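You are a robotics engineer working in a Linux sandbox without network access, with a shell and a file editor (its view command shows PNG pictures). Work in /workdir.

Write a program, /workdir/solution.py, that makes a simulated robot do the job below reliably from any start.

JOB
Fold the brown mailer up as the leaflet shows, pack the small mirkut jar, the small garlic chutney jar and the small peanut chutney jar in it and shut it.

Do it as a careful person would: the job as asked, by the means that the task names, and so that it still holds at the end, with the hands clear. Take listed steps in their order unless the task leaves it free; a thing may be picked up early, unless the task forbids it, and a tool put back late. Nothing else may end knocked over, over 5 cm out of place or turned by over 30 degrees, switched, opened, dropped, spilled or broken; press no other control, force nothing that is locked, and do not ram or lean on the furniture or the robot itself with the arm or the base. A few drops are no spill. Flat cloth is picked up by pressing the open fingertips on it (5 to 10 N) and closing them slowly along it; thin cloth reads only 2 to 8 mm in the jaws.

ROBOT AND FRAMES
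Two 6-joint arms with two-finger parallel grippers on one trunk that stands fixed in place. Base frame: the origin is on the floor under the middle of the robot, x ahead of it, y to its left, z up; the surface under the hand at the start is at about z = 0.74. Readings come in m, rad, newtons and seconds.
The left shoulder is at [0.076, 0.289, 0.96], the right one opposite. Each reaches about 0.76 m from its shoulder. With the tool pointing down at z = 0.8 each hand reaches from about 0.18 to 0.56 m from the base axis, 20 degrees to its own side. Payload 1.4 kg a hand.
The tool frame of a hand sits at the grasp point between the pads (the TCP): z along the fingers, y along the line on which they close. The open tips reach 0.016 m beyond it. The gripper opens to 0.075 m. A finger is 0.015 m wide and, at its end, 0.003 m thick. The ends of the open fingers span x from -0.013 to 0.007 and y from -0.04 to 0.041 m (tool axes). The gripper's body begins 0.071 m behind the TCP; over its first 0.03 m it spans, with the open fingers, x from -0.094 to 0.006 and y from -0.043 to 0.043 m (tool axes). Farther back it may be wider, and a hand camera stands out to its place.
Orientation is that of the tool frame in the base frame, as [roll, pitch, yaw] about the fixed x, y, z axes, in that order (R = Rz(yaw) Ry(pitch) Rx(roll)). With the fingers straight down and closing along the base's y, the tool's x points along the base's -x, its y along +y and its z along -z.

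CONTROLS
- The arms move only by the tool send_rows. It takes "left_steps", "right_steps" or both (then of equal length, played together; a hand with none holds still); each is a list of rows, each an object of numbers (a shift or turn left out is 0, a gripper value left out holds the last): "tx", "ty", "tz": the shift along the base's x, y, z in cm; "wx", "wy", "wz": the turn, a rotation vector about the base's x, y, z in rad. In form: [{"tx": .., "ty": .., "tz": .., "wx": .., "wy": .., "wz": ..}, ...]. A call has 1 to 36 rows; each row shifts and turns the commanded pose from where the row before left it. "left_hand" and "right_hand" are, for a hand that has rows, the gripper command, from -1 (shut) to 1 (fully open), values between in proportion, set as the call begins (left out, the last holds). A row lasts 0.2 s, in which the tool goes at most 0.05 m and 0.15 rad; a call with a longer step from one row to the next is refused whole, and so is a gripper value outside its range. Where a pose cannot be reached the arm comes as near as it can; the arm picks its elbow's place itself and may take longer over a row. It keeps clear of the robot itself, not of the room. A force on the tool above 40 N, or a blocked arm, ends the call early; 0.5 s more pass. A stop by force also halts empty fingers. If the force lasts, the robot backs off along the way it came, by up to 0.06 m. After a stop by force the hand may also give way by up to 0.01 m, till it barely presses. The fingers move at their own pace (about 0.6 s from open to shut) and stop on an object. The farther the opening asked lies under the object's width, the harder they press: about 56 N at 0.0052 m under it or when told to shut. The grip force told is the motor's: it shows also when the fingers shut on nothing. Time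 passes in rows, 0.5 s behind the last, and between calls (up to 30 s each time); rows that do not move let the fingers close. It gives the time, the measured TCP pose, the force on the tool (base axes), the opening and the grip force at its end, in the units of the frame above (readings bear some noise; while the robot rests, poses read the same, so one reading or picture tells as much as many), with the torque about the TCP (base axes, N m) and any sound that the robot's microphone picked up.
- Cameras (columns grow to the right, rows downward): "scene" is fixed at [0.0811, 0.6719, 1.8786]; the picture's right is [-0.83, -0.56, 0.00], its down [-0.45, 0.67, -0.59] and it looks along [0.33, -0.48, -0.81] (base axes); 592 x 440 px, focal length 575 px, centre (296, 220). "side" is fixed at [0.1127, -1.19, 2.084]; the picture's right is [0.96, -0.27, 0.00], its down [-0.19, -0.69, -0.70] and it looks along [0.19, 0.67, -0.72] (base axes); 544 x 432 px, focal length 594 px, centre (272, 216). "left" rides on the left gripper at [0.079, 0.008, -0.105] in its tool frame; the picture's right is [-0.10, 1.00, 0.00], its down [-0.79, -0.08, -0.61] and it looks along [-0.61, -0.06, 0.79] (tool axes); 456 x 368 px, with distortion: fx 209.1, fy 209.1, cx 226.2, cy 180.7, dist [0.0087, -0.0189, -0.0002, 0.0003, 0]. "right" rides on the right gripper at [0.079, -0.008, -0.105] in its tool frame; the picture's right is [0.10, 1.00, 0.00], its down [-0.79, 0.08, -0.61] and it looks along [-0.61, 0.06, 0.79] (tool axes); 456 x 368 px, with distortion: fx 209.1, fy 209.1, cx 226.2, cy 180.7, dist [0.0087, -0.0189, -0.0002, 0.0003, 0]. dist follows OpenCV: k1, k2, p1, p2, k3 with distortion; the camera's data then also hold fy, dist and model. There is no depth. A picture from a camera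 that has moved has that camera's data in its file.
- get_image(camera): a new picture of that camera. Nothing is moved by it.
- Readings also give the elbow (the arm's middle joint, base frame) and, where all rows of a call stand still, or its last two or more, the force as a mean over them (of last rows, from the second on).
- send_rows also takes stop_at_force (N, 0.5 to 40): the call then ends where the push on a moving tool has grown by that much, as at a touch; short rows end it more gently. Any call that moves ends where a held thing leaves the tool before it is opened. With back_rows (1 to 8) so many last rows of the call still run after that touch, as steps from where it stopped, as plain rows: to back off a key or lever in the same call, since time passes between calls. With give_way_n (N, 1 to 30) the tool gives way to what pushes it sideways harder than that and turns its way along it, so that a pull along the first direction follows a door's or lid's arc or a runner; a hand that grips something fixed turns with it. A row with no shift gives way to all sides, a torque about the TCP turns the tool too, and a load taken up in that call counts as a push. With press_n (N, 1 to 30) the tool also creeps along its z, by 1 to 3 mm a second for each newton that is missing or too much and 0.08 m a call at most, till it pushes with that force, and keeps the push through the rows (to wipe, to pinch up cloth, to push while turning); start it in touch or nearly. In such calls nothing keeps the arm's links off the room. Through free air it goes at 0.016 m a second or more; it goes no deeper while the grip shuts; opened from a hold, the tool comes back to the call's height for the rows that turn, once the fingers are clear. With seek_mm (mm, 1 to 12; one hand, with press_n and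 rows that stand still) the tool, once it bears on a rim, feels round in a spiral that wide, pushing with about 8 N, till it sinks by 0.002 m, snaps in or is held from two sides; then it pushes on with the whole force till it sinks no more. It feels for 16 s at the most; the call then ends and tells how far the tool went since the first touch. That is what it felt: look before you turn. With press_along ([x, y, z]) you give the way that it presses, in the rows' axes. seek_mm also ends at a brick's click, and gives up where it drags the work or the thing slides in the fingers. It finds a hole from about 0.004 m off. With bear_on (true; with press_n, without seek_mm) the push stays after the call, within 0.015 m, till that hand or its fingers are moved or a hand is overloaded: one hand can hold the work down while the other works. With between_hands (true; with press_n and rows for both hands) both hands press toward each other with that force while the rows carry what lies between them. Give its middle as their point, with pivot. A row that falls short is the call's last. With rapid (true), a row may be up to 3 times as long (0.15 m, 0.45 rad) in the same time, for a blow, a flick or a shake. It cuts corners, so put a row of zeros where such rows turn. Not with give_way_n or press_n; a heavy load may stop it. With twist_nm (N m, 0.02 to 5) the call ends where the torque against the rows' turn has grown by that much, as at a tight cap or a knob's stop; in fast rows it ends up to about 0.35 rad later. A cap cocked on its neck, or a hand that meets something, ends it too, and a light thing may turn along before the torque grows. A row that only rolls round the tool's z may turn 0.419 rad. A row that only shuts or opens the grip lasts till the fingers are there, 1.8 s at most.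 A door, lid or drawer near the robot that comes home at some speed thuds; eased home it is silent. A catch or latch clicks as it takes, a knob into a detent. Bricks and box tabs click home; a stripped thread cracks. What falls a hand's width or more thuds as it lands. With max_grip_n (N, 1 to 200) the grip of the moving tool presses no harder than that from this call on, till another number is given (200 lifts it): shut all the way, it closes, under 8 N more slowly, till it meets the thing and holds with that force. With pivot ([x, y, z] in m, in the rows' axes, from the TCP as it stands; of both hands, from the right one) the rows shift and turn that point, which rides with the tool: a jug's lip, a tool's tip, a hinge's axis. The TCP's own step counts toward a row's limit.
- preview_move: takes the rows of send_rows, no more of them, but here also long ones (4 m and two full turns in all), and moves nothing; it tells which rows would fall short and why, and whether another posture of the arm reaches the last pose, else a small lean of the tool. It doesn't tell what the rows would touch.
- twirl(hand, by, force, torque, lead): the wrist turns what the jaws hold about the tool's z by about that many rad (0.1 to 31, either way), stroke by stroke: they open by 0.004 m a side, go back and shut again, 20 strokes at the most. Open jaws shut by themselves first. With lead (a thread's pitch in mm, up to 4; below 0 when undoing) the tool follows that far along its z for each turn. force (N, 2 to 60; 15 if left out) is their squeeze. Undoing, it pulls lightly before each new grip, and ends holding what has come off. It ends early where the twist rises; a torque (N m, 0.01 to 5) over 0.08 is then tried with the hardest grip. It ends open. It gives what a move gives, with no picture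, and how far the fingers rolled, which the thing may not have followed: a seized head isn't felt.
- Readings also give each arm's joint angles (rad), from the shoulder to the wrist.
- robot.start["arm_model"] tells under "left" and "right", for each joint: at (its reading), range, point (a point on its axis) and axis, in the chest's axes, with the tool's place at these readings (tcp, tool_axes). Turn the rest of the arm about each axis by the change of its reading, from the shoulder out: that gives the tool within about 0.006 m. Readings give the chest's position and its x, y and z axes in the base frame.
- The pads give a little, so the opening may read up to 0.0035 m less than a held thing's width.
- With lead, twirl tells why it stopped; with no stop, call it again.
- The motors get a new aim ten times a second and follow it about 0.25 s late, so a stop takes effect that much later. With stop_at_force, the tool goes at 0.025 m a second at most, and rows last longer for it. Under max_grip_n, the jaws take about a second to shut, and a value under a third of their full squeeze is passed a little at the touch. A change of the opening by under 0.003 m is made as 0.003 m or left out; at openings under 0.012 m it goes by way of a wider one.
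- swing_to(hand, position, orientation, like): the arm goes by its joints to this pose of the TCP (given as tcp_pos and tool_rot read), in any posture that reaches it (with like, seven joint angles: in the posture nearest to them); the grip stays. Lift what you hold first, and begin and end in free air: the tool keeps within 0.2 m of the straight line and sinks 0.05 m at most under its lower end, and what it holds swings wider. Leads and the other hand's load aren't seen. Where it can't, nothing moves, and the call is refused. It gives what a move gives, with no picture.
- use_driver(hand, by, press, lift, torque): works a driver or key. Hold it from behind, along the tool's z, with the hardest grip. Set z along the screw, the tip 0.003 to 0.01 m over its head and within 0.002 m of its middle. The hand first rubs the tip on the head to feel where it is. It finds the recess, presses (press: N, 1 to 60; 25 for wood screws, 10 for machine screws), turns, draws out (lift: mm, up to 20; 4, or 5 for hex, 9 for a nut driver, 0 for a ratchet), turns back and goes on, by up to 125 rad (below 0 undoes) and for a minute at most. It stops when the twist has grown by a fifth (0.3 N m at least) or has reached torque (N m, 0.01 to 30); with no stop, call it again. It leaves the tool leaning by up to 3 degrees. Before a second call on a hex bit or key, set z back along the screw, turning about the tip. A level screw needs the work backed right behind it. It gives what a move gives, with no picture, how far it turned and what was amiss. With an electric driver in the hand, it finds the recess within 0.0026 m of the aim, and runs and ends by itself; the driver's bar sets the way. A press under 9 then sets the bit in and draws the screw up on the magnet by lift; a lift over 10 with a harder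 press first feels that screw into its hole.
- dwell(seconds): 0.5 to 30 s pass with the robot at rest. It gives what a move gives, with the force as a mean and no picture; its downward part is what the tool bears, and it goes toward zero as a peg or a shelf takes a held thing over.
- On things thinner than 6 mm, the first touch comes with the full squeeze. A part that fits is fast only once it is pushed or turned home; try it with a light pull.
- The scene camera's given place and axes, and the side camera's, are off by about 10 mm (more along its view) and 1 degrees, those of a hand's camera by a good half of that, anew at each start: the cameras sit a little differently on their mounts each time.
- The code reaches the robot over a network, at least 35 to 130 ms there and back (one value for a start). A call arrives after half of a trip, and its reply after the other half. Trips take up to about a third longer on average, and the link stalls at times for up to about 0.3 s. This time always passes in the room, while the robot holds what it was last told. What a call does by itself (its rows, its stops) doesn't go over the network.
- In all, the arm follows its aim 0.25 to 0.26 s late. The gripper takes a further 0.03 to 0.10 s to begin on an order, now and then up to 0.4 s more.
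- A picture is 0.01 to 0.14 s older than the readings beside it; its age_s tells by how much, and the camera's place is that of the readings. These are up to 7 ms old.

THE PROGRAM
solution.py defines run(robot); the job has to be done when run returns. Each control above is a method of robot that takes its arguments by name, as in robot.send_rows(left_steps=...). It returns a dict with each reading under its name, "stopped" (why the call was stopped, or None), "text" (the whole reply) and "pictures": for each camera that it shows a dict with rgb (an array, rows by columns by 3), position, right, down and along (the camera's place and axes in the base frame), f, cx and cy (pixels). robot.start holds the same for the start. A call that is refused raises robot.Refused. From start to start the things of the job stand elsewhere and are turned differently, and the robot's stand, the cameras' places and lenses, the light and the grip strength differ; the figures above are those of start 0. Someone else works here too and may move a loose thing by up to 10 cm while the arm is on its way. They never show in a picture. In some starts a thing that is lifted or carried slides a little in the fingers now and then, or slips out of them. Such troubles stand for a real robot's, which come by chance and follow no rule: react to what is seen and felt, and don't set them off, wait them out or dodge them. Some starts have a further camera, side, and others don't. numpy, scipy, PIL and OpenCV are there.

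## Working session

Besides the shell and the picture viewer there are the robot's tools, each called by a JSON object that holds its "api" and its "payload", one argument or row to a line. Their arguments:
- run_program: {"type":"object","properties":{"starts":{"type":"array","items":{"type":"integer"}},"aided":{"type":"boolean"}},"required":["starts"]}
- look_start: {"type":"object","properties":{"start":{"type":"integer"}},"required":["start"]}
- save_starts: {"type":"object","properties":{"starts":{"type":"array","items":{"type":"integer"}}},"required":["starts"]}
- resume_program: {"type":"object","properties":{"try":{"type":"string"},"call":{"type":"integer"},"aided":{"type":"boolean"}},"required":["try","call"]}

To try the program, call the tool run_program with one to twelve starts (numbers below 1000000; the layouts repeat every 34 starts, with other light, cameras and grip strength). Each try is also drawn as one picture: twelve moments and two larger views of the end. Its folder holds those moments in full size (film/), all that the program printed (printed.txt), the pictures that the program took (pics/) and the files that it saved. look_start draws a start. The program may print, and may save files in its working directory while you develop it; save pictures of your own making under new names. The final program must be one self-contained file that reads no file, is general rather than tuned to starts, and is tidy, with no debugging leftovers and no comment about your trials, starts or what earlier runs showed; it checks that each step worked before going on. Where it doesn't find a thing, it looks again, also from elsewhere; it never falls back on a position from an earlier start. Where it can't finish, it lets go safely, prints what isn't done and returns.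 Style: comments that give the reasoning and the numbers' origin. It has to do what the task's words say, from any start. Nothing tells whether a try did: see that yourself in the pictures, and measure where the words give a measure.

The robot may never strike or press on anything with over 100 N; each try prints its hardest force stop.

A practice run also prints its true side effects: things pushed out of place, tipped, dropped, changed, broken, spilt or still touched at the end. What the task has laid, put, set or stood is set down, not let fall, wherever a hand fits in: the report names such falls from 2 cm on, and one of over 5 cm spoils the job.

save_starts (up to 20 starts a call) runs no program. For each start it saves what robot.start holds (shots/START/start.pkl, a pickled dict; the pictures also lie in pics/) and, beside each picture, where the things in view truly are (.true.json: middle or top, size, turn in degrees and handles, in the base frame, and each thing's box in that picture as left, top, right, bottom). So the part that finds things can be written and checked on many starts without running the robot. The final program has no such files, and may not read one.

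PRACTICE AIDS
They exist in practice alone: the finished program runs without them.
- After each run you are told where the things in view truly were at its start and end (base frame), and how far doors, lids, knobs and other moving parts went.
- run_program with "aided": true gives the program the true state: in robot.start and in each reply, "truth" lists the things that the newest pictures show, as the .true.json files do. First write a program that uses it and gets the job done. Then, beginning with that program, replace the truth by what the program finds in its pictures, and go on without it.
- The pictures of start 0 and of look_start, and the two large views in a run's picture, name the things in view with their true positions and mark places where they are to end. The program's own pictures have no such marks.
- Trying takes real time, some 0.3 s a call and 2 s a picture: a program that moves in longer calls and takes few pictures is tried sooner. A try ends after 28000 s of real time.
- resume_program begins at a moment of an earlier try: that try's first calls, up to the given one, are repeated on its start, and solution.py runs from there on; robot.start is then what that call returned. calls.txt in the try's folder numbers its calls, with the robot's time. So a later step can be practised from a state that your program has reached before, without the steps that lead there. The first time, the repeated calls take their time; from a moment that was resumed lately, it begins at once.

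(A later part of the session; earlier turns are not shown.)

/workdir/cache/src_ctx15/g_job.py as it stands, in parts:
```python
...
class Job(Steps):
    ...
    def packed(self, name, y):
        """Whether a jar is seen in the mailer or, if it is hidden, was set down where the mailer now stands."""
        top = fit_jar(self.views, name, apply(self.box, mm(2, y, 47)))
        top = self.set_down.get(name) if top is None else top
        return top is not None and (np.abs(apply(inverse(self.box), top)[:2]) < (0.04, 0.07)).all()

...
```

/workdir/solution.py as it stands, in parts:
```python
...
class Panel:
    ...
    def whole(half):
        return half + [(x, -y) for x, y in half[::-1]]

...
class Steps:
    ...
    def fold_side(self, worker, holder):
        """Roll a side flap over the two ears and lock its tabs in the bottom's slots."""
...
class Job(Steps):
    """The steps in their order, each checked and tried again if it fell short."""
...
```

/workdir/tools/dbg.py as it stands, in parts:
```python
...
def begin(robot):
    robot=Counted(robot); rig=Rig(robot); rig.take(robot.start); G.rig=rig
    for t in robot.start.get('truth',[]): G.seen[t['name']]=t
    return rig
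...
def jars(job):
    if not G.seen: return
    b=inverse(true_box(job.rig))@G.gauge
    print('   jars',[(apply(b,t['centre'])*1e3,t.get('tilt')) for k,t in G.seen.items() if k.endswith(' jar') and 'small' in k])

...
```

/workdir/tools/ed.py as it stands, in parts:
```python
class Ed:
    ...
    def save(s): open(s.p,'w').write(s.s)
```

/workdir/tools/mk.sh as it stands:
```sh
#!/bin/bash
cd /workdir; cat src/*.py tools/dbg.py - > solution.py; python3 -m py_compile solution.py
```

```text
truly, at the end (base frame, m): brown mailer middle [0.415, 0.124, 0.741], turned -86.0 degrees; small mirkut jar middle [0.412, 0.169, 0.765], turned 3.0 degrees; brown mailer inside top [0.419, 0.124, 0.743], turned -86.0 degrees; small garlic chutney jar middle [0.416, 0.122, 0.765], turned 5.0 degrees; small peanut chutney jar middle [0.415, 0.075, 0.765], turned 7.0 degrees; rice tin middle [0.365, -0.535, 0.762], turned -90.0 degrees; brown mailer left wall top middle [0.408, 0.219, 0.809], turned to 90.2 degrees (shut 90.0, open 0.0); top lunch tin middle [0.505, -0.535, 0.762], turned -90.0 degrees; brown mailer left front ear middle [0.376, 0.217, 0.774], turned to 89.5 degrees (shut 90.0, open 0.0); brown mailer left outer wall middle [0.408, 0.222, 0.775], turned to 89.6 degrees (shut 90.0, open 0.0); brown mailer left inner wall middle [0.408, 0.215, 0.776], turned to 89.2 degrees (shut 90.0, open 0.0); brown mailer left lid wing middle [0.41, 0.207, 0.782], turned to 97.9 degrees (shut 90.0, open 0.0); brown mailer left back ear middle [0.439, 0.221, 0.773], turned to 89.5 degrees (shut 90.0, open 0.0); brown mailer lid middle [0.415, 0.124, 0.806], turned to 91.3 degrees (shut 90.0, open 0.0); napkin middle [0.438, -0.765, 0.765], its own corners [[0.475, -0.76,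 0.741], [0.496, -0.847, 0.741], [0.473, -0.778, 0.79], [0.395, -0.665, 0.742]], 20% lying open; brown mailer front wall middle [0.358, 0.12, 0.775], turned to 89.3 degrees (shut 90.0, open 0.0)
truly, parts that move: brown mailer front wall turns from 90 (shut) to 0 (open) degrees: 0 at the start, -0.6 to 148.1 on the way, 89.3 at the end; brown mailer back wall turns from 90 (shut) to 0 (open) degrees: -0 at the start, -0 to 148.6 on the way, 91.1 at the end; brown mailer left outer wall turns from 90 (shut) to 0 (open) degrees: -0 at the start, -1.4 to 90.4 on the way, 89.6 at the end; brown mailer left front ear turns from 90 (shut) to 0 (open) degrees: -0 at the start, -32.3 to 143.9 on the way, 89.5 at the end; brown mailer right front ear turns from 90 (shut) to 0 (open) degrees: -0 at the start, -32.3 to 143.6 on the way, 89.5 at the end; brown mailer right outer wall turns from 90 (shut) to 0 (open) degrees: -0 at the start, -0 to 90.4 on the way, 89.6 at the end; brown mailer left back ear turns from 90 (shut) to 0 (open) degrees: 0 at the start, -29.5 to 136.1 on the way, 89.5 at the end; brown mailer left wall top turns from 90 (shut) to 0 (open) degrees: 0 at the start, 0 to 99.3 on the way, 90.2 at the end

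start 106: the program ran to its end; ended at 1104 s after 1108 calls; force stops 0; side effects: none; picture: runs/091_start106/film.png
truly, at the start (base frame, m): brown mailer middle [0.487, 0.219, 0.741], turned -76.0 degrees; small mirkut jar middle [0.522, -0.18, 0.766], turned 115.0 degrees; brown mailer inside top [0.491, 0.22, 0.743], turned -76.0 degrees; small garlic chutney jar middle [0.44, -0.188, 0.766], turned 115.0 degrees; small peanut chutney jar middle [0.359, -0.195, 0.766], turned 115.0 degrees; brown mailer front wall middle [0.4, 0.197, 0.741], turned to 0.0 degrees (shut 90.0, open 0.0); rice tin middle [0.415, -0.585, 0.762], turned -90.0 degrees; brown mailer right front ear middle [0.43, 0.081, 0.741], turned to -0.0 degrees (shut 90.0, open 0.0); brown mailer left front ear middle [0.372, 0.314, 0.741], turned to -0.0 degrees (shut 90.0, open 0.0); brown mailer right outer wall middle [0.519, 0.091, 0.741], turned to -0.0 degrees (shut 90.0, open 0.0); brown mailer right wall top middle [0.528, 0.055, 0.741], turned to 0.0 degrees (shut 90.0, open 0.0); brown mailer left outer wall middle [0.455, 0.347, 0.741], turned to -0.0 degrees (shut 90.0, open 0.0); top lunch tin middle [0.555, -0.585, 0.762], turned -90.0 degrees; brown mailer back wall middle [0.575, 0.241, 0.741], turned to -0.0 degrees (shut 90.0, open 0.0); brown mailer right inner wall middle [0.537, 0.02, 0.741], turned to 0.0 degrees (shut 90.0, open 0.0); brown mailer left wall top middle [0.447, 0.383, 0.741], turned to 0.0 degrees (shut 90.0, open 0.0)
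truly, at the end (base frame, m): brown mailer middle [0.43, 0.127, 0.741], turned -87.0 degrees; small mirkut jar middle [0.429, 0.173, 0.765], turned -160.0 degrees; brown mailer inside top [0.434, 0.127, 0.743], turned -87.0 degrees; small garlic chutney jar middle [0.429, 0.124, 0.765], turned -161.0 degrees; small peanut chutney jar middle [0.433, 0.075, 0.765], turned -160.0 degrees; rice tin middle [0.415, -0.585, 0.762], turned -90.0 degrees; brown mailer left wall top middle [0.424, 0.222, 0.809], turned to 90.0 degrees (shut 90.0, open 0.0); brown mailer left front ear middle [0.393, 0.22, 0.774], turned to 89.5 degrees (shut 90.0, open 0.0); brown mailer left outer wall middle [0.424, 0.225, 0.775], turned to 89.6 degrees (shut 90.0, open 0.0); brown mailer left inner wall middle [0.425, 0.218, 0.776], turned to 89.4 degrees (shut 90.0, open 0.0); brown mailer left lid wing middle [0.427, 0.211, 0.782], turned to 97.3 degrees (shut 90.0, open 0.0); brown mailer left back ear middle [0.455, 0.224, 0.773], turned to 89.5 degrees (shut 90.0, open 0.0); top lunch tin middle [0.555, -0.585, 0.762], turned -90.0 degrees; jar tray middle [0.44, -0.186, 0.747], turned -173.0 degrees; brown mailer front wall middle [0.373, 0.123, 0.775], turned to 89.3 degrees (shut 90.0, open 0.0); brown mailer tuck flap middle [0.376, 0.124, 0.774], turned to 88.3 degrees (shut 90.0, open 0.0)
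truly, parts that move: brown mailer front wall turns from 90 (shut) to 0 (open) degrees: 0 at the start, -0.1 to 149 on the way, 89.3 at the end; brown mailer right front ear turns from 90 (shut) to 0 (open) degrees: -0 at the start, -36.1 to 144.4 on the way, 89.5 at the end; brown mailer left front ear turns from 90 (shut) to 0 (open) degrees: -0 at the start, -36.1 to 145.1 on the way, 89.5 at the end; brown mailer right outer wall turns from 90 (shut) to 0 (open) degrees: -0 at the start, -0 to 90.4 on the way, 89.6 at the end; brown mailer right wall top turns from 90 (shut) to 0 (open) degrees: 0 at the start, 0 to 98.8 on the way, 89.6 at the end; brown mailer left outer wall turns from 90 (shut) to 0 (open) degrees: -0 at the start, -0.5 to 90.4 on the way, 89.6 at the end; brown mailer back wall turns from 90 (shut) to 0 (open) degrees: -0 at the start, -0 to 148.7 on the way, 91.1 at the end; brown mailer right inner wall turns from 90 (shut) to 0 (open) degrees: 0 at the start, 0 to 109.2 on the way, 89.8 at the end

start 107: the program ran to its end; ended at 1018 s after 965 calls; force stops 0; side effects: none; picture: runs/091_start107/film.png
truly, at the start (base frame, m): brown mailer middle [0.391, 0.145, 0.741], turned -100.0 degrees; small mirkut jar middle [0.428, -0.191, 0.766], turned -104.0 degrees; brown mailer inside top [0.395, 0.145, 0.743], turned -100.0 degrees; small garlic chutney jar middle [0.496, -0.237, 0.766], turned -104.0 degrees; small peanut chutney jar middle [0.564, -0.282, 0.766], turned -104.0 degrees; rice tin middle [0.365, -0.585, 0.762], turned -90.0 degrees; brown mailer right front ear middle [0.283, 0.043, 0.741], turned to -0.0 degrees (shut 90.0, open 0.0); brown mailer front wall middle [0.303, 0.161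, 0.741], turned to 0.0 degrees (shut 90.0, open 0.0); brown mailer right outer wall middle [0.368, 0.015, 0.741], turned to -0.0 degrees (shut 90.0, open 0.0); brown mailer right wall top middle [0.361, -0.021, 0.741], turned to 0.0 degrees (shut 90.0, open 0.0); brown mailer right inner wall middle [0.355, -0.056, 0.741], turned to 0.0 degrees (shut 90.0, open 0.0); brown mailer right back ear middle [0.457, 0.012, 0.741], turned to 0.0 degrees (shut 90.0, open 0.0); brown mailer back wall middle [0.48, 0.13, 0.741], turned to -0.0 degrees (shut 90.0, open 0.0); brown mailer left front ear middle [0.325, 0.279, 0.741], turned to -0.0 degrees (shut 90.0, open 0.0); top lunch tin middle [0.505, -0.585, 0.762], turned -90.0 degrees; brown mailer left outer wall middle [0.414, 0.275, 0.741], turned to -0.0 degrees (shut 90.0, open 0.0)
truly, at the end (base frame, m): brown mailer middle [0.45, 0.133, 0.741], turned -89.0 degrees; small mirkut jar middle [0.447, 0.178, 0.765], turned -16.0 degrees; brown mailer inside top [0.454, 0.133, 0.743], turned -89.0 degrees; small garlic chutney jar middle [0.444, 0.13, 0.765], turned -8.0 degrees; small peanut chutney jar middle [0.45, 0.083, 0.765], turned -5.0 degrees; rice tin middle [0.365, -0.585, 0.762], turned -90.0 degrees; top lunch tin middle [0.505, -0.585, 0.762], turned -90.0 degrees; brown mailer left wall top middle [0.448, 0.228, 0.809], turned to 89.1 degrees (shut 90.0, open 0.0); brown mailer left front ear middle [0.416, 0.227, 0.774], turned to 89.5 degrees (shut 90.0, open 0.0); brown mailer left outer wall middle [0.448, 0.232, 0.775], turned to 89.6 degrees (shut 90.0, open 0.0); brown mailer left inner wall middle [0.448, 0.224, 0.776], turned to 90.3 degrees (shut 90.0, open 0.0); brown mailer left lid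 wing middle [0.449, 0.217, 0.782], turned to 97.3 degrees (shut 90.0, open 0.0); brown mailer left back ear middle [0.478, 0.229, 0.773], turned to 89.5 degrees (shut 90.0, open 0.0); jar tray middle [0.501, -0.236, 0.747], turned -34.0 degrees; brown mailer front wall middle [0.393, 0.132, 0.775], turned to 89.3 degrees (shut 90.0, open 0.0); brown mailer tuck flap middle [0.396, 0.132, 0.774], turned to 88.3 degrees (shut 90.0, open 0.0)
truly, parts that move: brown mailer right front ear turns from 90 (shut) to 0 (open) degrees: -0 at the start, -27.9 to 143.9 on the way, 89.5 at the end; brown mailer front wall turns from 90 (shut) to 0 (open) degrees: 0 at the start, -0.7 to 147.1 on the way, 89.3 at the end; brown mailer right outer wall turns from 90 (shut) to 0 (open) degrees: -0 at the start, -0 to 90.4 on the way, 89.6 at the end; brown mailer right wall top turns from 90 (shut) to 0 (open) degrees: 0 at the start, 0 to 96.3 on the way, 89.7 at the end; brown mailer right inner wall turns from 90 (shut) to 0 (open) degrees: 0 at the start, 0 to 110.1 on the way, 89.7 at the end; brown mailer right back ear turns from 90 (shut) to 0 (open) degrees: 0 at the start, -27.8 to 140 on the way, 89.5 at the end; brown mailer back wall turns from 90 (shut) to 0 (open) degrees: -0 at the start, -0 to 148.1 on the way, 91.1 at the end; brown mailer left front ear turns from 90 (shut) to 0 (open) degrees: -0 at the start, -27.9 to 145.1 on the way, 89.5 at the end

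start 108: the program ran to its end; ended at 1078 s after 1134 calls; force stops 1, the hardest at 40 N; side effects: none; picture: runs/091_start108/film.png
truly, at the start (base frame, m): brown mailer middle [0.415, 0.156, 0.741], turned -82.0 degrees; small mirkut jar middle [0.668, -0.229, 0.766], turned 125.0 degrees; brown mailer inside top [0.419, 0.156, 0.743], turned -82.0 degrees; small garlic chutney jar middle [0.588, -0.25, 0.766], turned 125.0 degrees; small peanut chutney jar middle [0.509, -0.27, 0.766], turned 125.0 degrees; brown mailer front wall middle [0.326, 0.143, 0.741], turned to 0.0 degrees (shut 90.0, open 0.0); brown mailer right front ear middle [0.344, 0.024, 0.741], turned to -0.0 degrees (shut 90.0, open 0.0); rice tin middle [0.415, -0.635, 0.762], turned -90.0 degrees; brown mailer right outer wall middle [0.434, 0.025, 0.741], turned to -0.0 degrees (shut 90.0, open 0.0); brown mailer left front ear middle [0.311, 0.262, 0.741], turned to -0.0 degrees (shut 90.0, open 0.0); brown mailer right wall top middle [0.439, -0.011, 0.741], turned to 0.0 degrees (shut 90.0, open 0.0); brown mailer left outer wall middle [0.397, 0.286, 0.741], turned to -0.0 degrees (shut 90.0, open 0.0); brown mailer back wall middle [0.505, 0.168, 0.741], turned to -0.0 degrees (shut 90.0, open 0.0); brown mailer right inner wall middle [0.444, -0.047, 0.741], turned to 0.0 degrees (shut 90.0, open 0.0); brown mailer right back ear middle [0.52, 0.049, 0.741], turned to 0.0 degrees (shut 90.0, open 0.0); brown mailer left wall top middle [0.391, 0.323, 0.741], turned to 0.0 degrees (shut 90.0, open 0.0)
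truly, at the end (base frame, m): brown mailer middle [0.43, 0.114, 0.741], turned -87.0 degrees; small mirkut jar middle [0.429, 0.161, 0.765], turned -150.0 degrees; brown mailer inside top [0.434, 0.114, 0.743], turned -87.0 degrees; small garlic chutney jar middle [0.431, 0.11, 0.765], turned -149.0 degrees; small peanut chutney jar middle [0.435, 0.063, 0.765], turned -147.0 degrees; rice tin middle [0.415, -0.635, 0.762], turned -90.0 degrees; brown mailer left wall top middle [0.426, 0.209, 0.809], turned to 88.7 degrees (shut 90.0, open 0.0); brown mailer left front ear middle [0.394, 0.207, 0.774], turned to 89.5 degrees (shut 90.0, open 0.0); brown mailer left outer wall middle [0.426, 0.212, 0.775], turned to 89.6 degrees (shut 90.0, open 0.0); brown mailer left inner wall middle [0.426, 0.205, 0.776], turned to 90.7 degrees (shut 90.0, open 0.0); brown mailer left lid wing middle [0.428, 0.198, 0.782], turned to 97.1 degrees (shut 90.0, open 0.0); brown mailer left back ear middle [0.457, 0.21, 0.773], turned to 89.5 degrees (shut 90.0, open 0.0); top lunch tin middle [0.555, -0.635, 0.762], turned -90.0 degrees; brown mailer lid middle [0.43, 0.114, 0.806], turned to 91.2 degrees (shut 90.0, open 0.0); brown mailer front wall middle [0.373, 0.111, 0.775], turned to 89.2 degrees (shut 90.0, open 0.0); brown mailer tuck flap middle [0.376, 0.111, 0.774], turned to 88.4 degrees (shut 90.0, open 0.0)
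truly, parts that move: brown mailer front wall turns from 90 (shut) to 0 (open) degrees: 0 at the start, 0 to 148.3 on the way, 89.2 at the end; brown mailer right front ear turns from 90 (shut) to 0 (open) degrees: -0 at the start, -33.3 to 144.4 on the way, 89.5 at the end; brown mailer right outer wall turns from 90 (shut) to 0 (open) degrees: -0 at the start, -0 to 90.4 on the way, 89.6 at the end; brown mailer left front ear turns from 90 (shut) to 0 (open) degrees: -0 at the start, -33.3 to 144.9 on the way, 89.5 at the end; brown mailer right wall top turns from 90 (shut) to 0 (open) degrees: 0 at the start, 0 to 99.1 on the way, 89 at the end; brown mailer left outer wall turns from 90 (shut) to 0 (open) degrees: -0 at the start, -0 to 90.4 on the way, 89.6 at the end; brown mailer back wall turns from 90 (shut) to 0 (open) degrees: -0 at the start, -0 to 148.1 on the way, 91.1 at the end; brown mailer right inner wall turns from 90 (shut) to 0 (open) degrees: 0 at the start, 0 to 110.6 on the way, 90.3 at the end

start 109: the program ran to its end; ended at 1077 s after 1144 calls; force stops 0; side effects: none; picture: runs/091_start109/film.png
truly, at the start (base frame, m): brown mailer middle [0.466, 0.241, 0.741], turned -80.0 degrees; small mirkut jar middle [0.394, -0.087, 0.766], turned -95.0 degrees; brown mailer inside top [0.47, 0.242, 0.743], turned -80.0 degrees; small garlic chutney jar middle [0.468, -0.121, 0.766], turned -95.0 degrees; small peanut chutney jar middle [0.542, -0.156, 0.766], turned -95.0 degrees; rice tin middle [0.415, -0.485, 0.762], turned -90.0 degrees; brown mailer front wall middle [0.378, 0.225, 0.741], turned to 0.0 degrees (shut 90.0, open 0.0); brown mailer right front ear middle [0.4, 0.107, 0.741], turned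 to -0.0 degrees (shut 90.0, open 0.0); brown mailer left front ear middle [0.357, 0.344, 0.741], turned to -0.0 degrees (shut 90.0, open 0.0); top lunch tin middle [0.555, -0.485, 0.762], turned -90.0 degrees; brown mailer right outer wall middle [0.49, 0.112, 0.741], turned to -0.0 degrees (shut 90.0, open 0.0); brown mailer left outer wall middle [0.442, 0.371, 0.741], turned to -0.0 degrees (shut 90.0, open 0.0); brown mailer right wall top middle [0.496, 0.075, 0.741], turned to 0.0 degrees (shut 90.0, open 0.0); brown mailer left wall top middle [0.436, 0.408, 0.741], turned to 0.0 degrees (shut 90.0, open 0.0); brown mailer back wall middle [0.555, 0.258, 0.741], turned to -0.0 degrees (shut 90.0, open 0.0); brown mailer right inner wall middle [0.503, 0.04, 0.741], turned to 0.0 degrees (shut 90.0, open 0.0)
truly, at the end (base frame, m): brown mailer middle [0.428, 0.138, 0.741], turned -86.0 degrees; small mirkut jar middle [0.423, 0.186, 0.765], turned 18.0 degrees; brown mailer inside top [0.432, 0.138, 0.743], turned -86.0 degrees; small peanut chutney jar middle [0.429, 0.088, 0.765], turned 19.0 degrees; rice tin middle [0.415, -0.485, 0.762], turned -90.0 degrees; brown mailer left wall top middle [0.421, 0.233, 0.809], turned to 89.1 degrees (shut 90.0, open 0.0); brown mailer left front ear middle [0.389, 0.231, 0.774], turned to 89.5 degrees (shut 90.0, open 0.0); top lunch tin middle [0.555, -0.485, 0.762], turned -90.0 degrees; brown mailer left outer wall middle [0.421, 0.236, 0.775], turned to 89.6 degrees (shut 90.0, open 0.0); brown mailer left inner wall middle [0.421, 0.229, 0.776], turned to 90.3 degrees (shut 90.0, open 0.0); brown mailer left lid wing middle [0.423, 0.222, 0.782], turned to 96.3 degrees (shut 90.0, open 0.0); brown mailer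 left back ear middle [0.452, 0.235, 0.773], turned to 89.5 degrees (shut 90.0, open 0.0); napkin middle [0.487, -0.715, 0.765], its own corners [[0.525, -0.711, 0.741], [0.545, -0.797, 0.741], [0.522, -0.728, 0.79], [0.444, -0.616, 0.742]], 20% lying open; brown mailer front wall middle [0.371, 0.134, 0.775], turned to 89.2 degrees (shut 90.0, open 0.0); brown mailer tuck flap middle [0.374, 0.134, 0.774], turned to 88.3 degrees (shut 90.0, open 0.0); brown mailer lid middle [0.428, 0.138, 0.806], turned to 91.3 degrees (shut 90.0, open 0.0)
truly, parts that move: brown mailer front wall turns from 90 (shut) to 0 (open) degrees: 0 at the start, -0.2 to 147.5 on the way, 89.2 at the end; brown mailer right front ear turns from 90 (shut) to 0 (open) degrees: -0 at the start, -29.5 to 144.9 on the way, 89.5 at the end; brown mailer left front ear turns from 90 (shut) to 0 (open) degrees: -0 at the start, -29.5 to 144.4 on the way, 89.5 at the end; brown mailer right outer wall turns from 90 (shut) to 0 (open) degrees: -0 at the start, -0.2 to 90.4 on the way, 89.6 at the end; brown mailer left outer wall turns from 90 (shut) to 0 (open) degrees: -0 at the start, -0.5 to 90.4 on the way, 89.6 at the end; brown mailer right wall top turns from 90 (shut) to 0 (open) degrees: 0 at the start, 0 to 98 on the way, 88.7 at the end; brown mailer left wall top turns from 90 (shut) to 0 (open) degrees: 0 at the start, 0 to 99 on the way, 89.1 at the end; brown mailer back wall turns from 90 (shut) to 0 (open) degrees: -0 at the start, -0 to 148 on the way, 91.1 at the end

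start 110: the program ran to its end; ended at 986 s after 971 calls; force stops 1, the hardest at 65 N; side effects: none; picture: runs/091_start110/film.png
truly, at the start (base frame, m): brown mailer middle [0.462, 0.09, 0.741], turned -133.0 degrees; small mirkut jar middle [0.405, -0.251, 0.766], turned -99.0 degrees; brown mailer inside top [0.465, 0.088, 0.743], turned -133.0 degrees; small garlic chutney jar middle [0.476, -0.291, 0.766], turned -99.0 degrees; small peanut chutney jar middle [0.548, -0.331, 0.766], turned -99.0 degrees; brown mailer right front ear middle [0.315, 0.064, 0.741], turned to -0.0 degrees (shut 90.0, open 0.0); brown mailer right wall top middle [0.346, -0.033, 0.741], turned to 0.0 degrees (shut 90.0, open 0.0); brown mailer right outer wall middle [0.371, -0.006, 0.741], turned to -0.0 degrees (shut 90.0, open 0.0); brown mailer right inner wall middle [0.321, -0.059, 0.741], turned to 0.0 degrees (shut 90.0, open 0.0); brown mailer front wall middle [0.396, 0.152, 0.741], turned to 0.0 degrees (shut 90.0, open 0.0); rice tin middle [0.415, -0.635, 0.762], turned -90.0 degrees; brown mailer right back ear middle [0.444, -0.058, 0.741], turned to 0.0 degrees (shut 90.0, open 0.0); brown mailer back wall middle [0.527, 0.029, 0.741], turned to -0.0 degrees (shut 90.0, open 0.0); brown mailer left front ear middle [0.479, 0.239, 0.741], turned to -0.0 degrees (shut 90.0, open 0.0); brown mailer right lid wing middle [0.515, -0.113, 0.741], turned to 0.0 degrees (shut 90.0, open 0.0); brown mailer left outer wall middle [0.552, 0.187, 0.741], turned to -0.0 degrees (shut 90.0, open 0.0)
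truly, at the end (base frame, m): brown mailer middle [0.433, 0.14, 0.741], turned -86.0 degrees; small mirkut jar middle [0.429, 0.189, 0.765], turned -13.0 degrees; brown mailer inside top [0.437, 0.14, 0.743], turned -86.0 degrees; small garlic chutney jar middle [0.432, 0.141, 0.765], turned -6.0 degrees; small peanut chutney jar middle [0.435, 0.093, 0.765], turned -5.0 degrees; rice tin middle [0.415, -0.635, 0.762], turned -90.0 degrees; brown mailer left wall top middle [0.427, 0.235, 0.809], turned to 89.5 degrees (shut 90.0, open 0.0); jar tray middle [0.476, -0.291, 0.747], turned -29.0 degrees; brown mailer left front ear middle [0.395, 0.233, 0.774], turned to 89.5 degrees (shut 90.0, open 0.0); brown mailer left outer wall middle [0.427, 0.238, 0.775], turned to 89.6 degrees (shut 90.0, open 0.0); brown mailer left inner wall middle [0.427, 0.231, 0.776], turned to 89.9 degrees (shut 90.0, open 0.0); brown mailer left lid wing middle [0.429, 0.223, 0.782], turned to 98.2 degrees (shut 90.0, open 0.0); brown mailer left back ear middle [0.458, 0.237, 0.773], turned to 89.5 degrees (shut 90.0, open 0.0); top lunch tin middle [0.555, -0.635, 0.762], turned -90.0 degrees; brown mailer front wall middle [0.376, 0.136, 0.775], turned to 89.2 degrees (shut 90.0, open 0.0); brown mailer tuck flap middle [0.379, 0.137, 0.774], turned to 88.5 degrees (shut 90.0, open 0.0)
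truly, parts that move: brown mailer right front ear turns from 90 (shut) to 0 (open) degrees: -0 at the start, -31.9 to 143.9 on the way, 89.5 at the end; brown mailer right wall top turns from 90 (shut) to 0 (open) degrees: 0 at the start, 0 to 98.5 on the way, 90.5 at the end; brown mailer right outer wall turns from 90 (shut) to 0 (open) degrees: -0 at the start, -0 to 90.4 on the way, 89.6 at the end; brown mailer right inner wall turns from 90 (shut) to 0 (open) degrees: 0 at the start, 0 to 111.5 on the way, 88.9 at the end; brown mailer front wall turns from 90 (shut) to 0 (open) degrees: 0 at the start, -0.1 to 148 on the way, 89.2 at the end; brown mailer right back ear turns from 90 (shut) to 0 (open) degrees: 0 at the start, -28 to 141.3 on the way, 89.5 at the end; brown mailer back wall turns from 90 (shut) to 0 (open) degrees: -0 at the start, -0 to 148.2 on the way, 91.1 at the end; brown mailer left front ear turns from 90 (shut) to 0 (open) degrees: -0 at the start, -31.9 to 144.2 on the way, 89.5 at the end

start 111: the program ran to its end; ended at 871 s after 876 calls; force stops 1, the hardest at 40 N; side effects: none; picture: runs/091_start111/film.png
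truly, at the start (base frame, m): brown mailer middle [0.374, 0.126, 0.741], turned -83.0 degrees; small mirkut jar middle [0.561, -0.295, 0.766], turned 25.0 degrees; brown mailer inside top [0.378, 0.126, 0.743], turned -83.0 degrees; small garlic chutney jar middle [0.554, -0.214, 0.766], turned 25.0 degrees; small peanut chutney jar middle [0.547, -0.132, 0.766], turned 25.0 degrees; brown mailer front wall middle [0.285, 0.114, 0.741], turned to 0.0 degrees (shut 90.0, open 0.0); brown mailer right front ear middle [0.302, -0.004, 0.741], turned to -0.0 degrees (shut 90.0, open 0.0); brown mailer right outer wall middle [0.391, -0.005, 0.741], turned to -0.0 degrees (shut 90.0, open 0.0); brown mailer back wall middle [0.464, 0.137, 0.741], turned to -0.0 degrees (shut 90.0, open 0.0); brown mailer right wall top middle [0.396, -0.042, 0.741], turned to 0.0 degrees (shut 90.0, open 0.0); brown mailer left front ear middle [0.271, 0.234, 0.741], turned to -0.0 degrees (shut 90.0, open 0.0); brown mailer right back ear middle [0.477, 0.018, 0.741], turned to 0.0 degrees (shut 90.0, open 0.0); brown mailer left outer wall middle [0.358, 0.257, 0.741], turned to -0.0 degrees (shut 90.0, open 0.0); brown mailer right inner wall middle [0.4, -0.078, 0.741], turned to 0.0 degrees (shut 90.0, open 0.0); brown mailer left wall top middle [0.353, 0.293, 0.741], turned to 0.0 degrees (shut 90.0, open 0.0); brown mailer left back ear middle [0.447, 0.256, 0.741], turned to 0.0 degrees (shut 90.0, open 0.0)
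truly, at the end (base frame, m): brown mailer middle [0.429, 0.123, 0.741], turned -82.0 degrees; small mirkut jar middle [0.424, 0.164, 0.765], turned 129.0 degrees; brown mailer inside top [0.433, 0.124, 0.743], turned -82.0 degrees; small garlic chutney jar middle [0.43, 0.117, 0.765], turned 123.0 degrees; small peanut chutney jar middle [0.436, 0.069, 0.765], turned 110.0 degrees; rice tin middle [0.365, -0.685, 0.762], turned -90.0 degrees; brown mailer left wall top middle [0.417, 0.217, 0.809], turned to 89.3 degrees (shut 90.0, open 0.0); brown mailer left front ear middle [0.385, 0.213, 0.774], turned to 89.5 degrees (shut 90.0, open 0.0); brown mailer left outer wall middle [0.416, 0.221, 0.775], turned to 89.6 degrees (shut 90.0, open 0.0); brown mailer left inner wall middle [0.417, 0.214, 0.776], turned to 90.1 degrees (shut 90.0, open 0.0); brown mailer left lid wing middle [0.419, 0.206, 0.782], turned to 97.2 degrees (shut 90.0, open 0.0); brown mailer left back ear middle [0.447, 0.221, 0.773], turned to 89.5 degrees (shut 90.0, open 0.0); top lunch tin middle [0.505, -0.685, 0.762], turned -90.0 degrees; brown mailer lid middle [0.43, 0.123, 0.806], turned to 91.3 degrees (shut 90.0, open 0.0); brown mailer front wall middle [0.373, 0.115, 0.775], turned to 89.3 degrees (shut 90.0, open 0.0); brown mailer tuck flap middle [0.376, 0.116, 0.774], turned to 88.3 degrees (shut 90.0, open 0.0)
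truly, parts that move: brown mailer front wall turns from 90 (shut) to 0 (open) degrees: 0 at the start, -0.8 to 147.8 on the way, 89.3 at the end; brown mailer right front ear turns from 90 (shut) to 0 (open) degrees: -0 at the start, -30.7 to 144.7 on the way, 89.5 at the end; brown mailer right outer wall turns from 90 (shut) to 0 (open) degrees: -0 at the start, -0 to 90.4 on the way, 89.6 at the end; brown mailer back wall turns from 90 (shut) to 0 (open) degrees: -0 at the start, -0 to 148 on the way, 91.1 at the end; brown mailer right wall top turns from 90 (shut) to 0 (open) degrees: 0 at the start, 0 to 99 on the way, 88.7 at the end; brown mailer left front ear turns from 90 (shut) to 0 (open) degrees: -0 at the start, -30.7 to 144.9 on the way, 89.5 at the end; brown mailer right back ear turns from 90 (shut) to 0 (open) degrees: 0 at the start, -27.8 to 144.4 on the way, 89.5 at the end; brown mailer left outer wall turns from 90 (shut) to 0 (open) degrees: -0 at the start, -0.9 to 90.4 on the way, 89.6 at the end
```

```bash
cd /workdir; for d in runs/091_*; do echo -n "$(basename $d):$(wc -c < $d/printed.txt) "; done; echo; ls runs/091_start109/film; head -3 runs/091_start110/calls.txt | cut -c1-200; grep -n -i "stop\|force on" runs/091_start110/calls.txt | cut -c1-260 | head; ls runs/091_start109/pics | tail -4; python3 -c "
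from PIL import Image; import glob
print([Image.open(f).size for f in sorted(glob.glob('/workdir/runs/091_start109/film/*.png'))])"
```

```text
091_start100:0 091_start101:0 091_start102:0 091_start103:0 091_start104:0 091_start105:0 091_start106:0 091_start107:0 091_start108:0 091_start109:0 091_start110:0 091_start111:0 
00_0s.png
01_34s.png
02_83s.png
03_126s.png
04_175s.png
05_246s.png
06_388s.png
07_540s.png
08_665s.png
09_779s.png
10_962s.png
11_1077s.png
1 0.1 s get_image
2 0.9 s get_image
3 1.7 s get_image
995_left.json
995_left.png
996_right.json
996_right.png
[(640, 400), (640, 400), (640, 400), (640, 400), (640, 400), (640, 400), (640, 400), (640, 400), (640, 400), (640, 400), (640, 400), (640, 400)]
```

```bash
cd /workdir && python3 - <<'E'
from PIL import Image, ImageDraw
import glob,re
W=Image.new('RGB',(4*300,3*240))
for k,d in enumerate(sorted(glob.glob('runs/091_start*'))):
    f=max(glob.glob(d+'/pics/*_left.png'),key=lambda p:int(re.search(r'(\d+)_left',p).group(1)))
    im=Image.open(f).convert('RGB').crop((90,10,365,230)).resize((300,240)); ImageDraw.Draw(im).text((4,4),d[-3:],fill='yellow'); W.paste(im,(k%4*300,k//4*240))
W.save('v/ends.png')
W=Image.new('RGB',(4*300,3*240))
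for k,d in enumerate(sorted(glob.glob('runs/091_start*'))):
    fs=sorted(glob.glob(d+'/pics/*_right.png'),key=lambda p:int(re.search(r'(\d+)_right',p).group(1)))
    ls={int(re.search(r'(\d+)_left',p).group(1)) for p in glob.glob(d+'/pics/*_left.png')}
    home=[p for p in fs if int(re.search(r'(\d+)_right',p).group(1))-1 in ls]
    im=Image.open(home[-2]).convert('RGB').crop((90,10,365,230)).resize((300,240)); ImageDraw.Draw(im).text((4,4),d[-3:],fill='yellow'); W.paste(im,(k%4*300,k//4*240))
W.save('v/packed.png')
E
awk '{print $4}' runs/091_start110/calls.txt | sort | uniq -c; grep -n swing_to runs/091_start110/calls.txt | tr '\n' ';'; echo; grep -n get_image runs/091_start110/calls.txt | awk '{printf "%s ",$1}' | sed 's/[0-9]*://g'
```

```text
      5 dwell
     90 get_image
    436 preview_move
    436 send_rows
      4 swing_to
582:582 632.8 s swing_to;583:583 633.6 s swing_to;661:661 714.0 s swing_to;662:662 714.9 s swing_to;
1 2 3 8 11 14 17 20 23 28 31 34 37 40 43 48 53 56 59 66 111 112 119 156 157 162 165 168 171 174 177 182 185 188 191 194 197 202 207 208 243 244 260 261 289 290 315 316 340 341 370 371 397 398 403 436 437 440 441 462 463 488 489 584 585 608 609 663 664 667 678 701 702 705 710 735 736 739 748 771 772 808 809 862 863 921 922 965 966 969 
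```

View /workdir/v/ends.png

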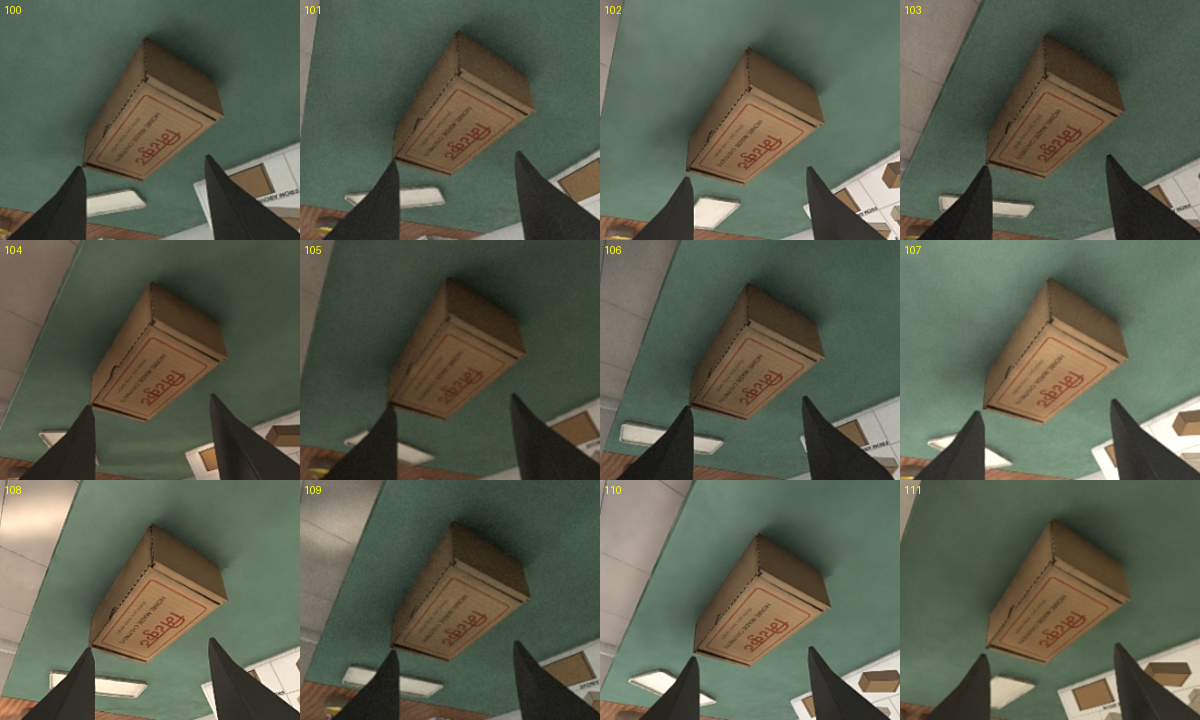

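View /workdir/v/packed.png

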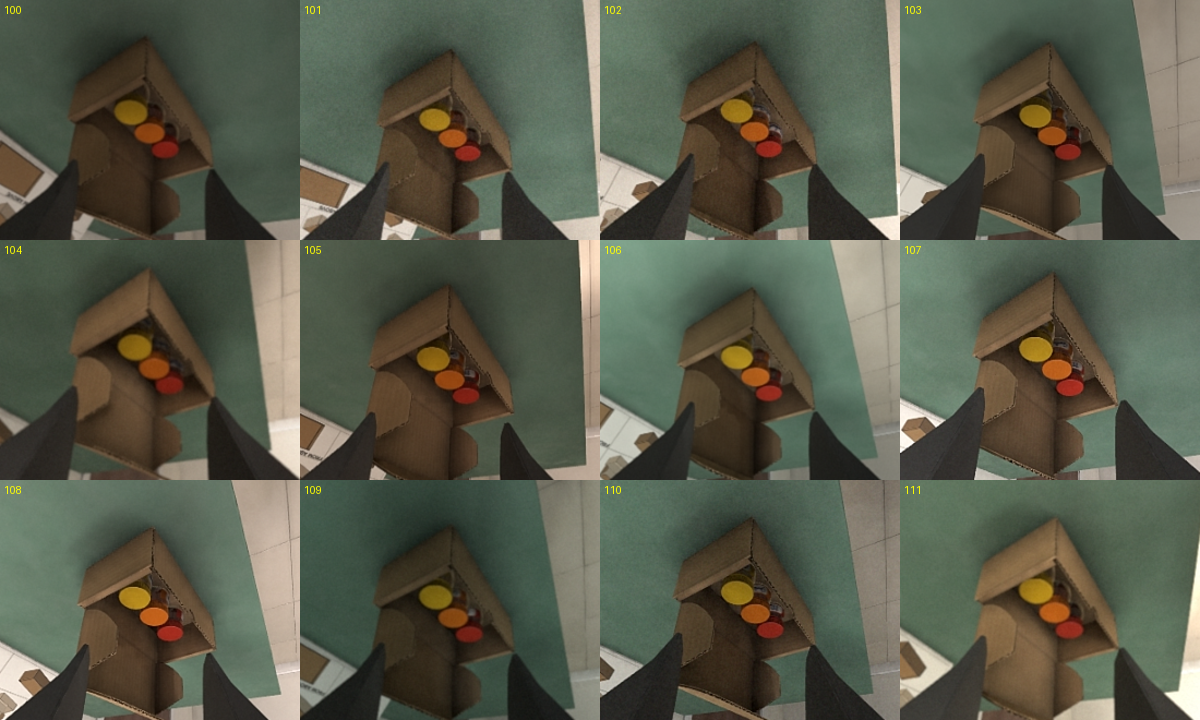

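```bash
cd /workdir
tools/mk.sh <<'E'
def run(robot): whole(Job(begin(robot)))
E
echo built $?
```

```text
built 0
```

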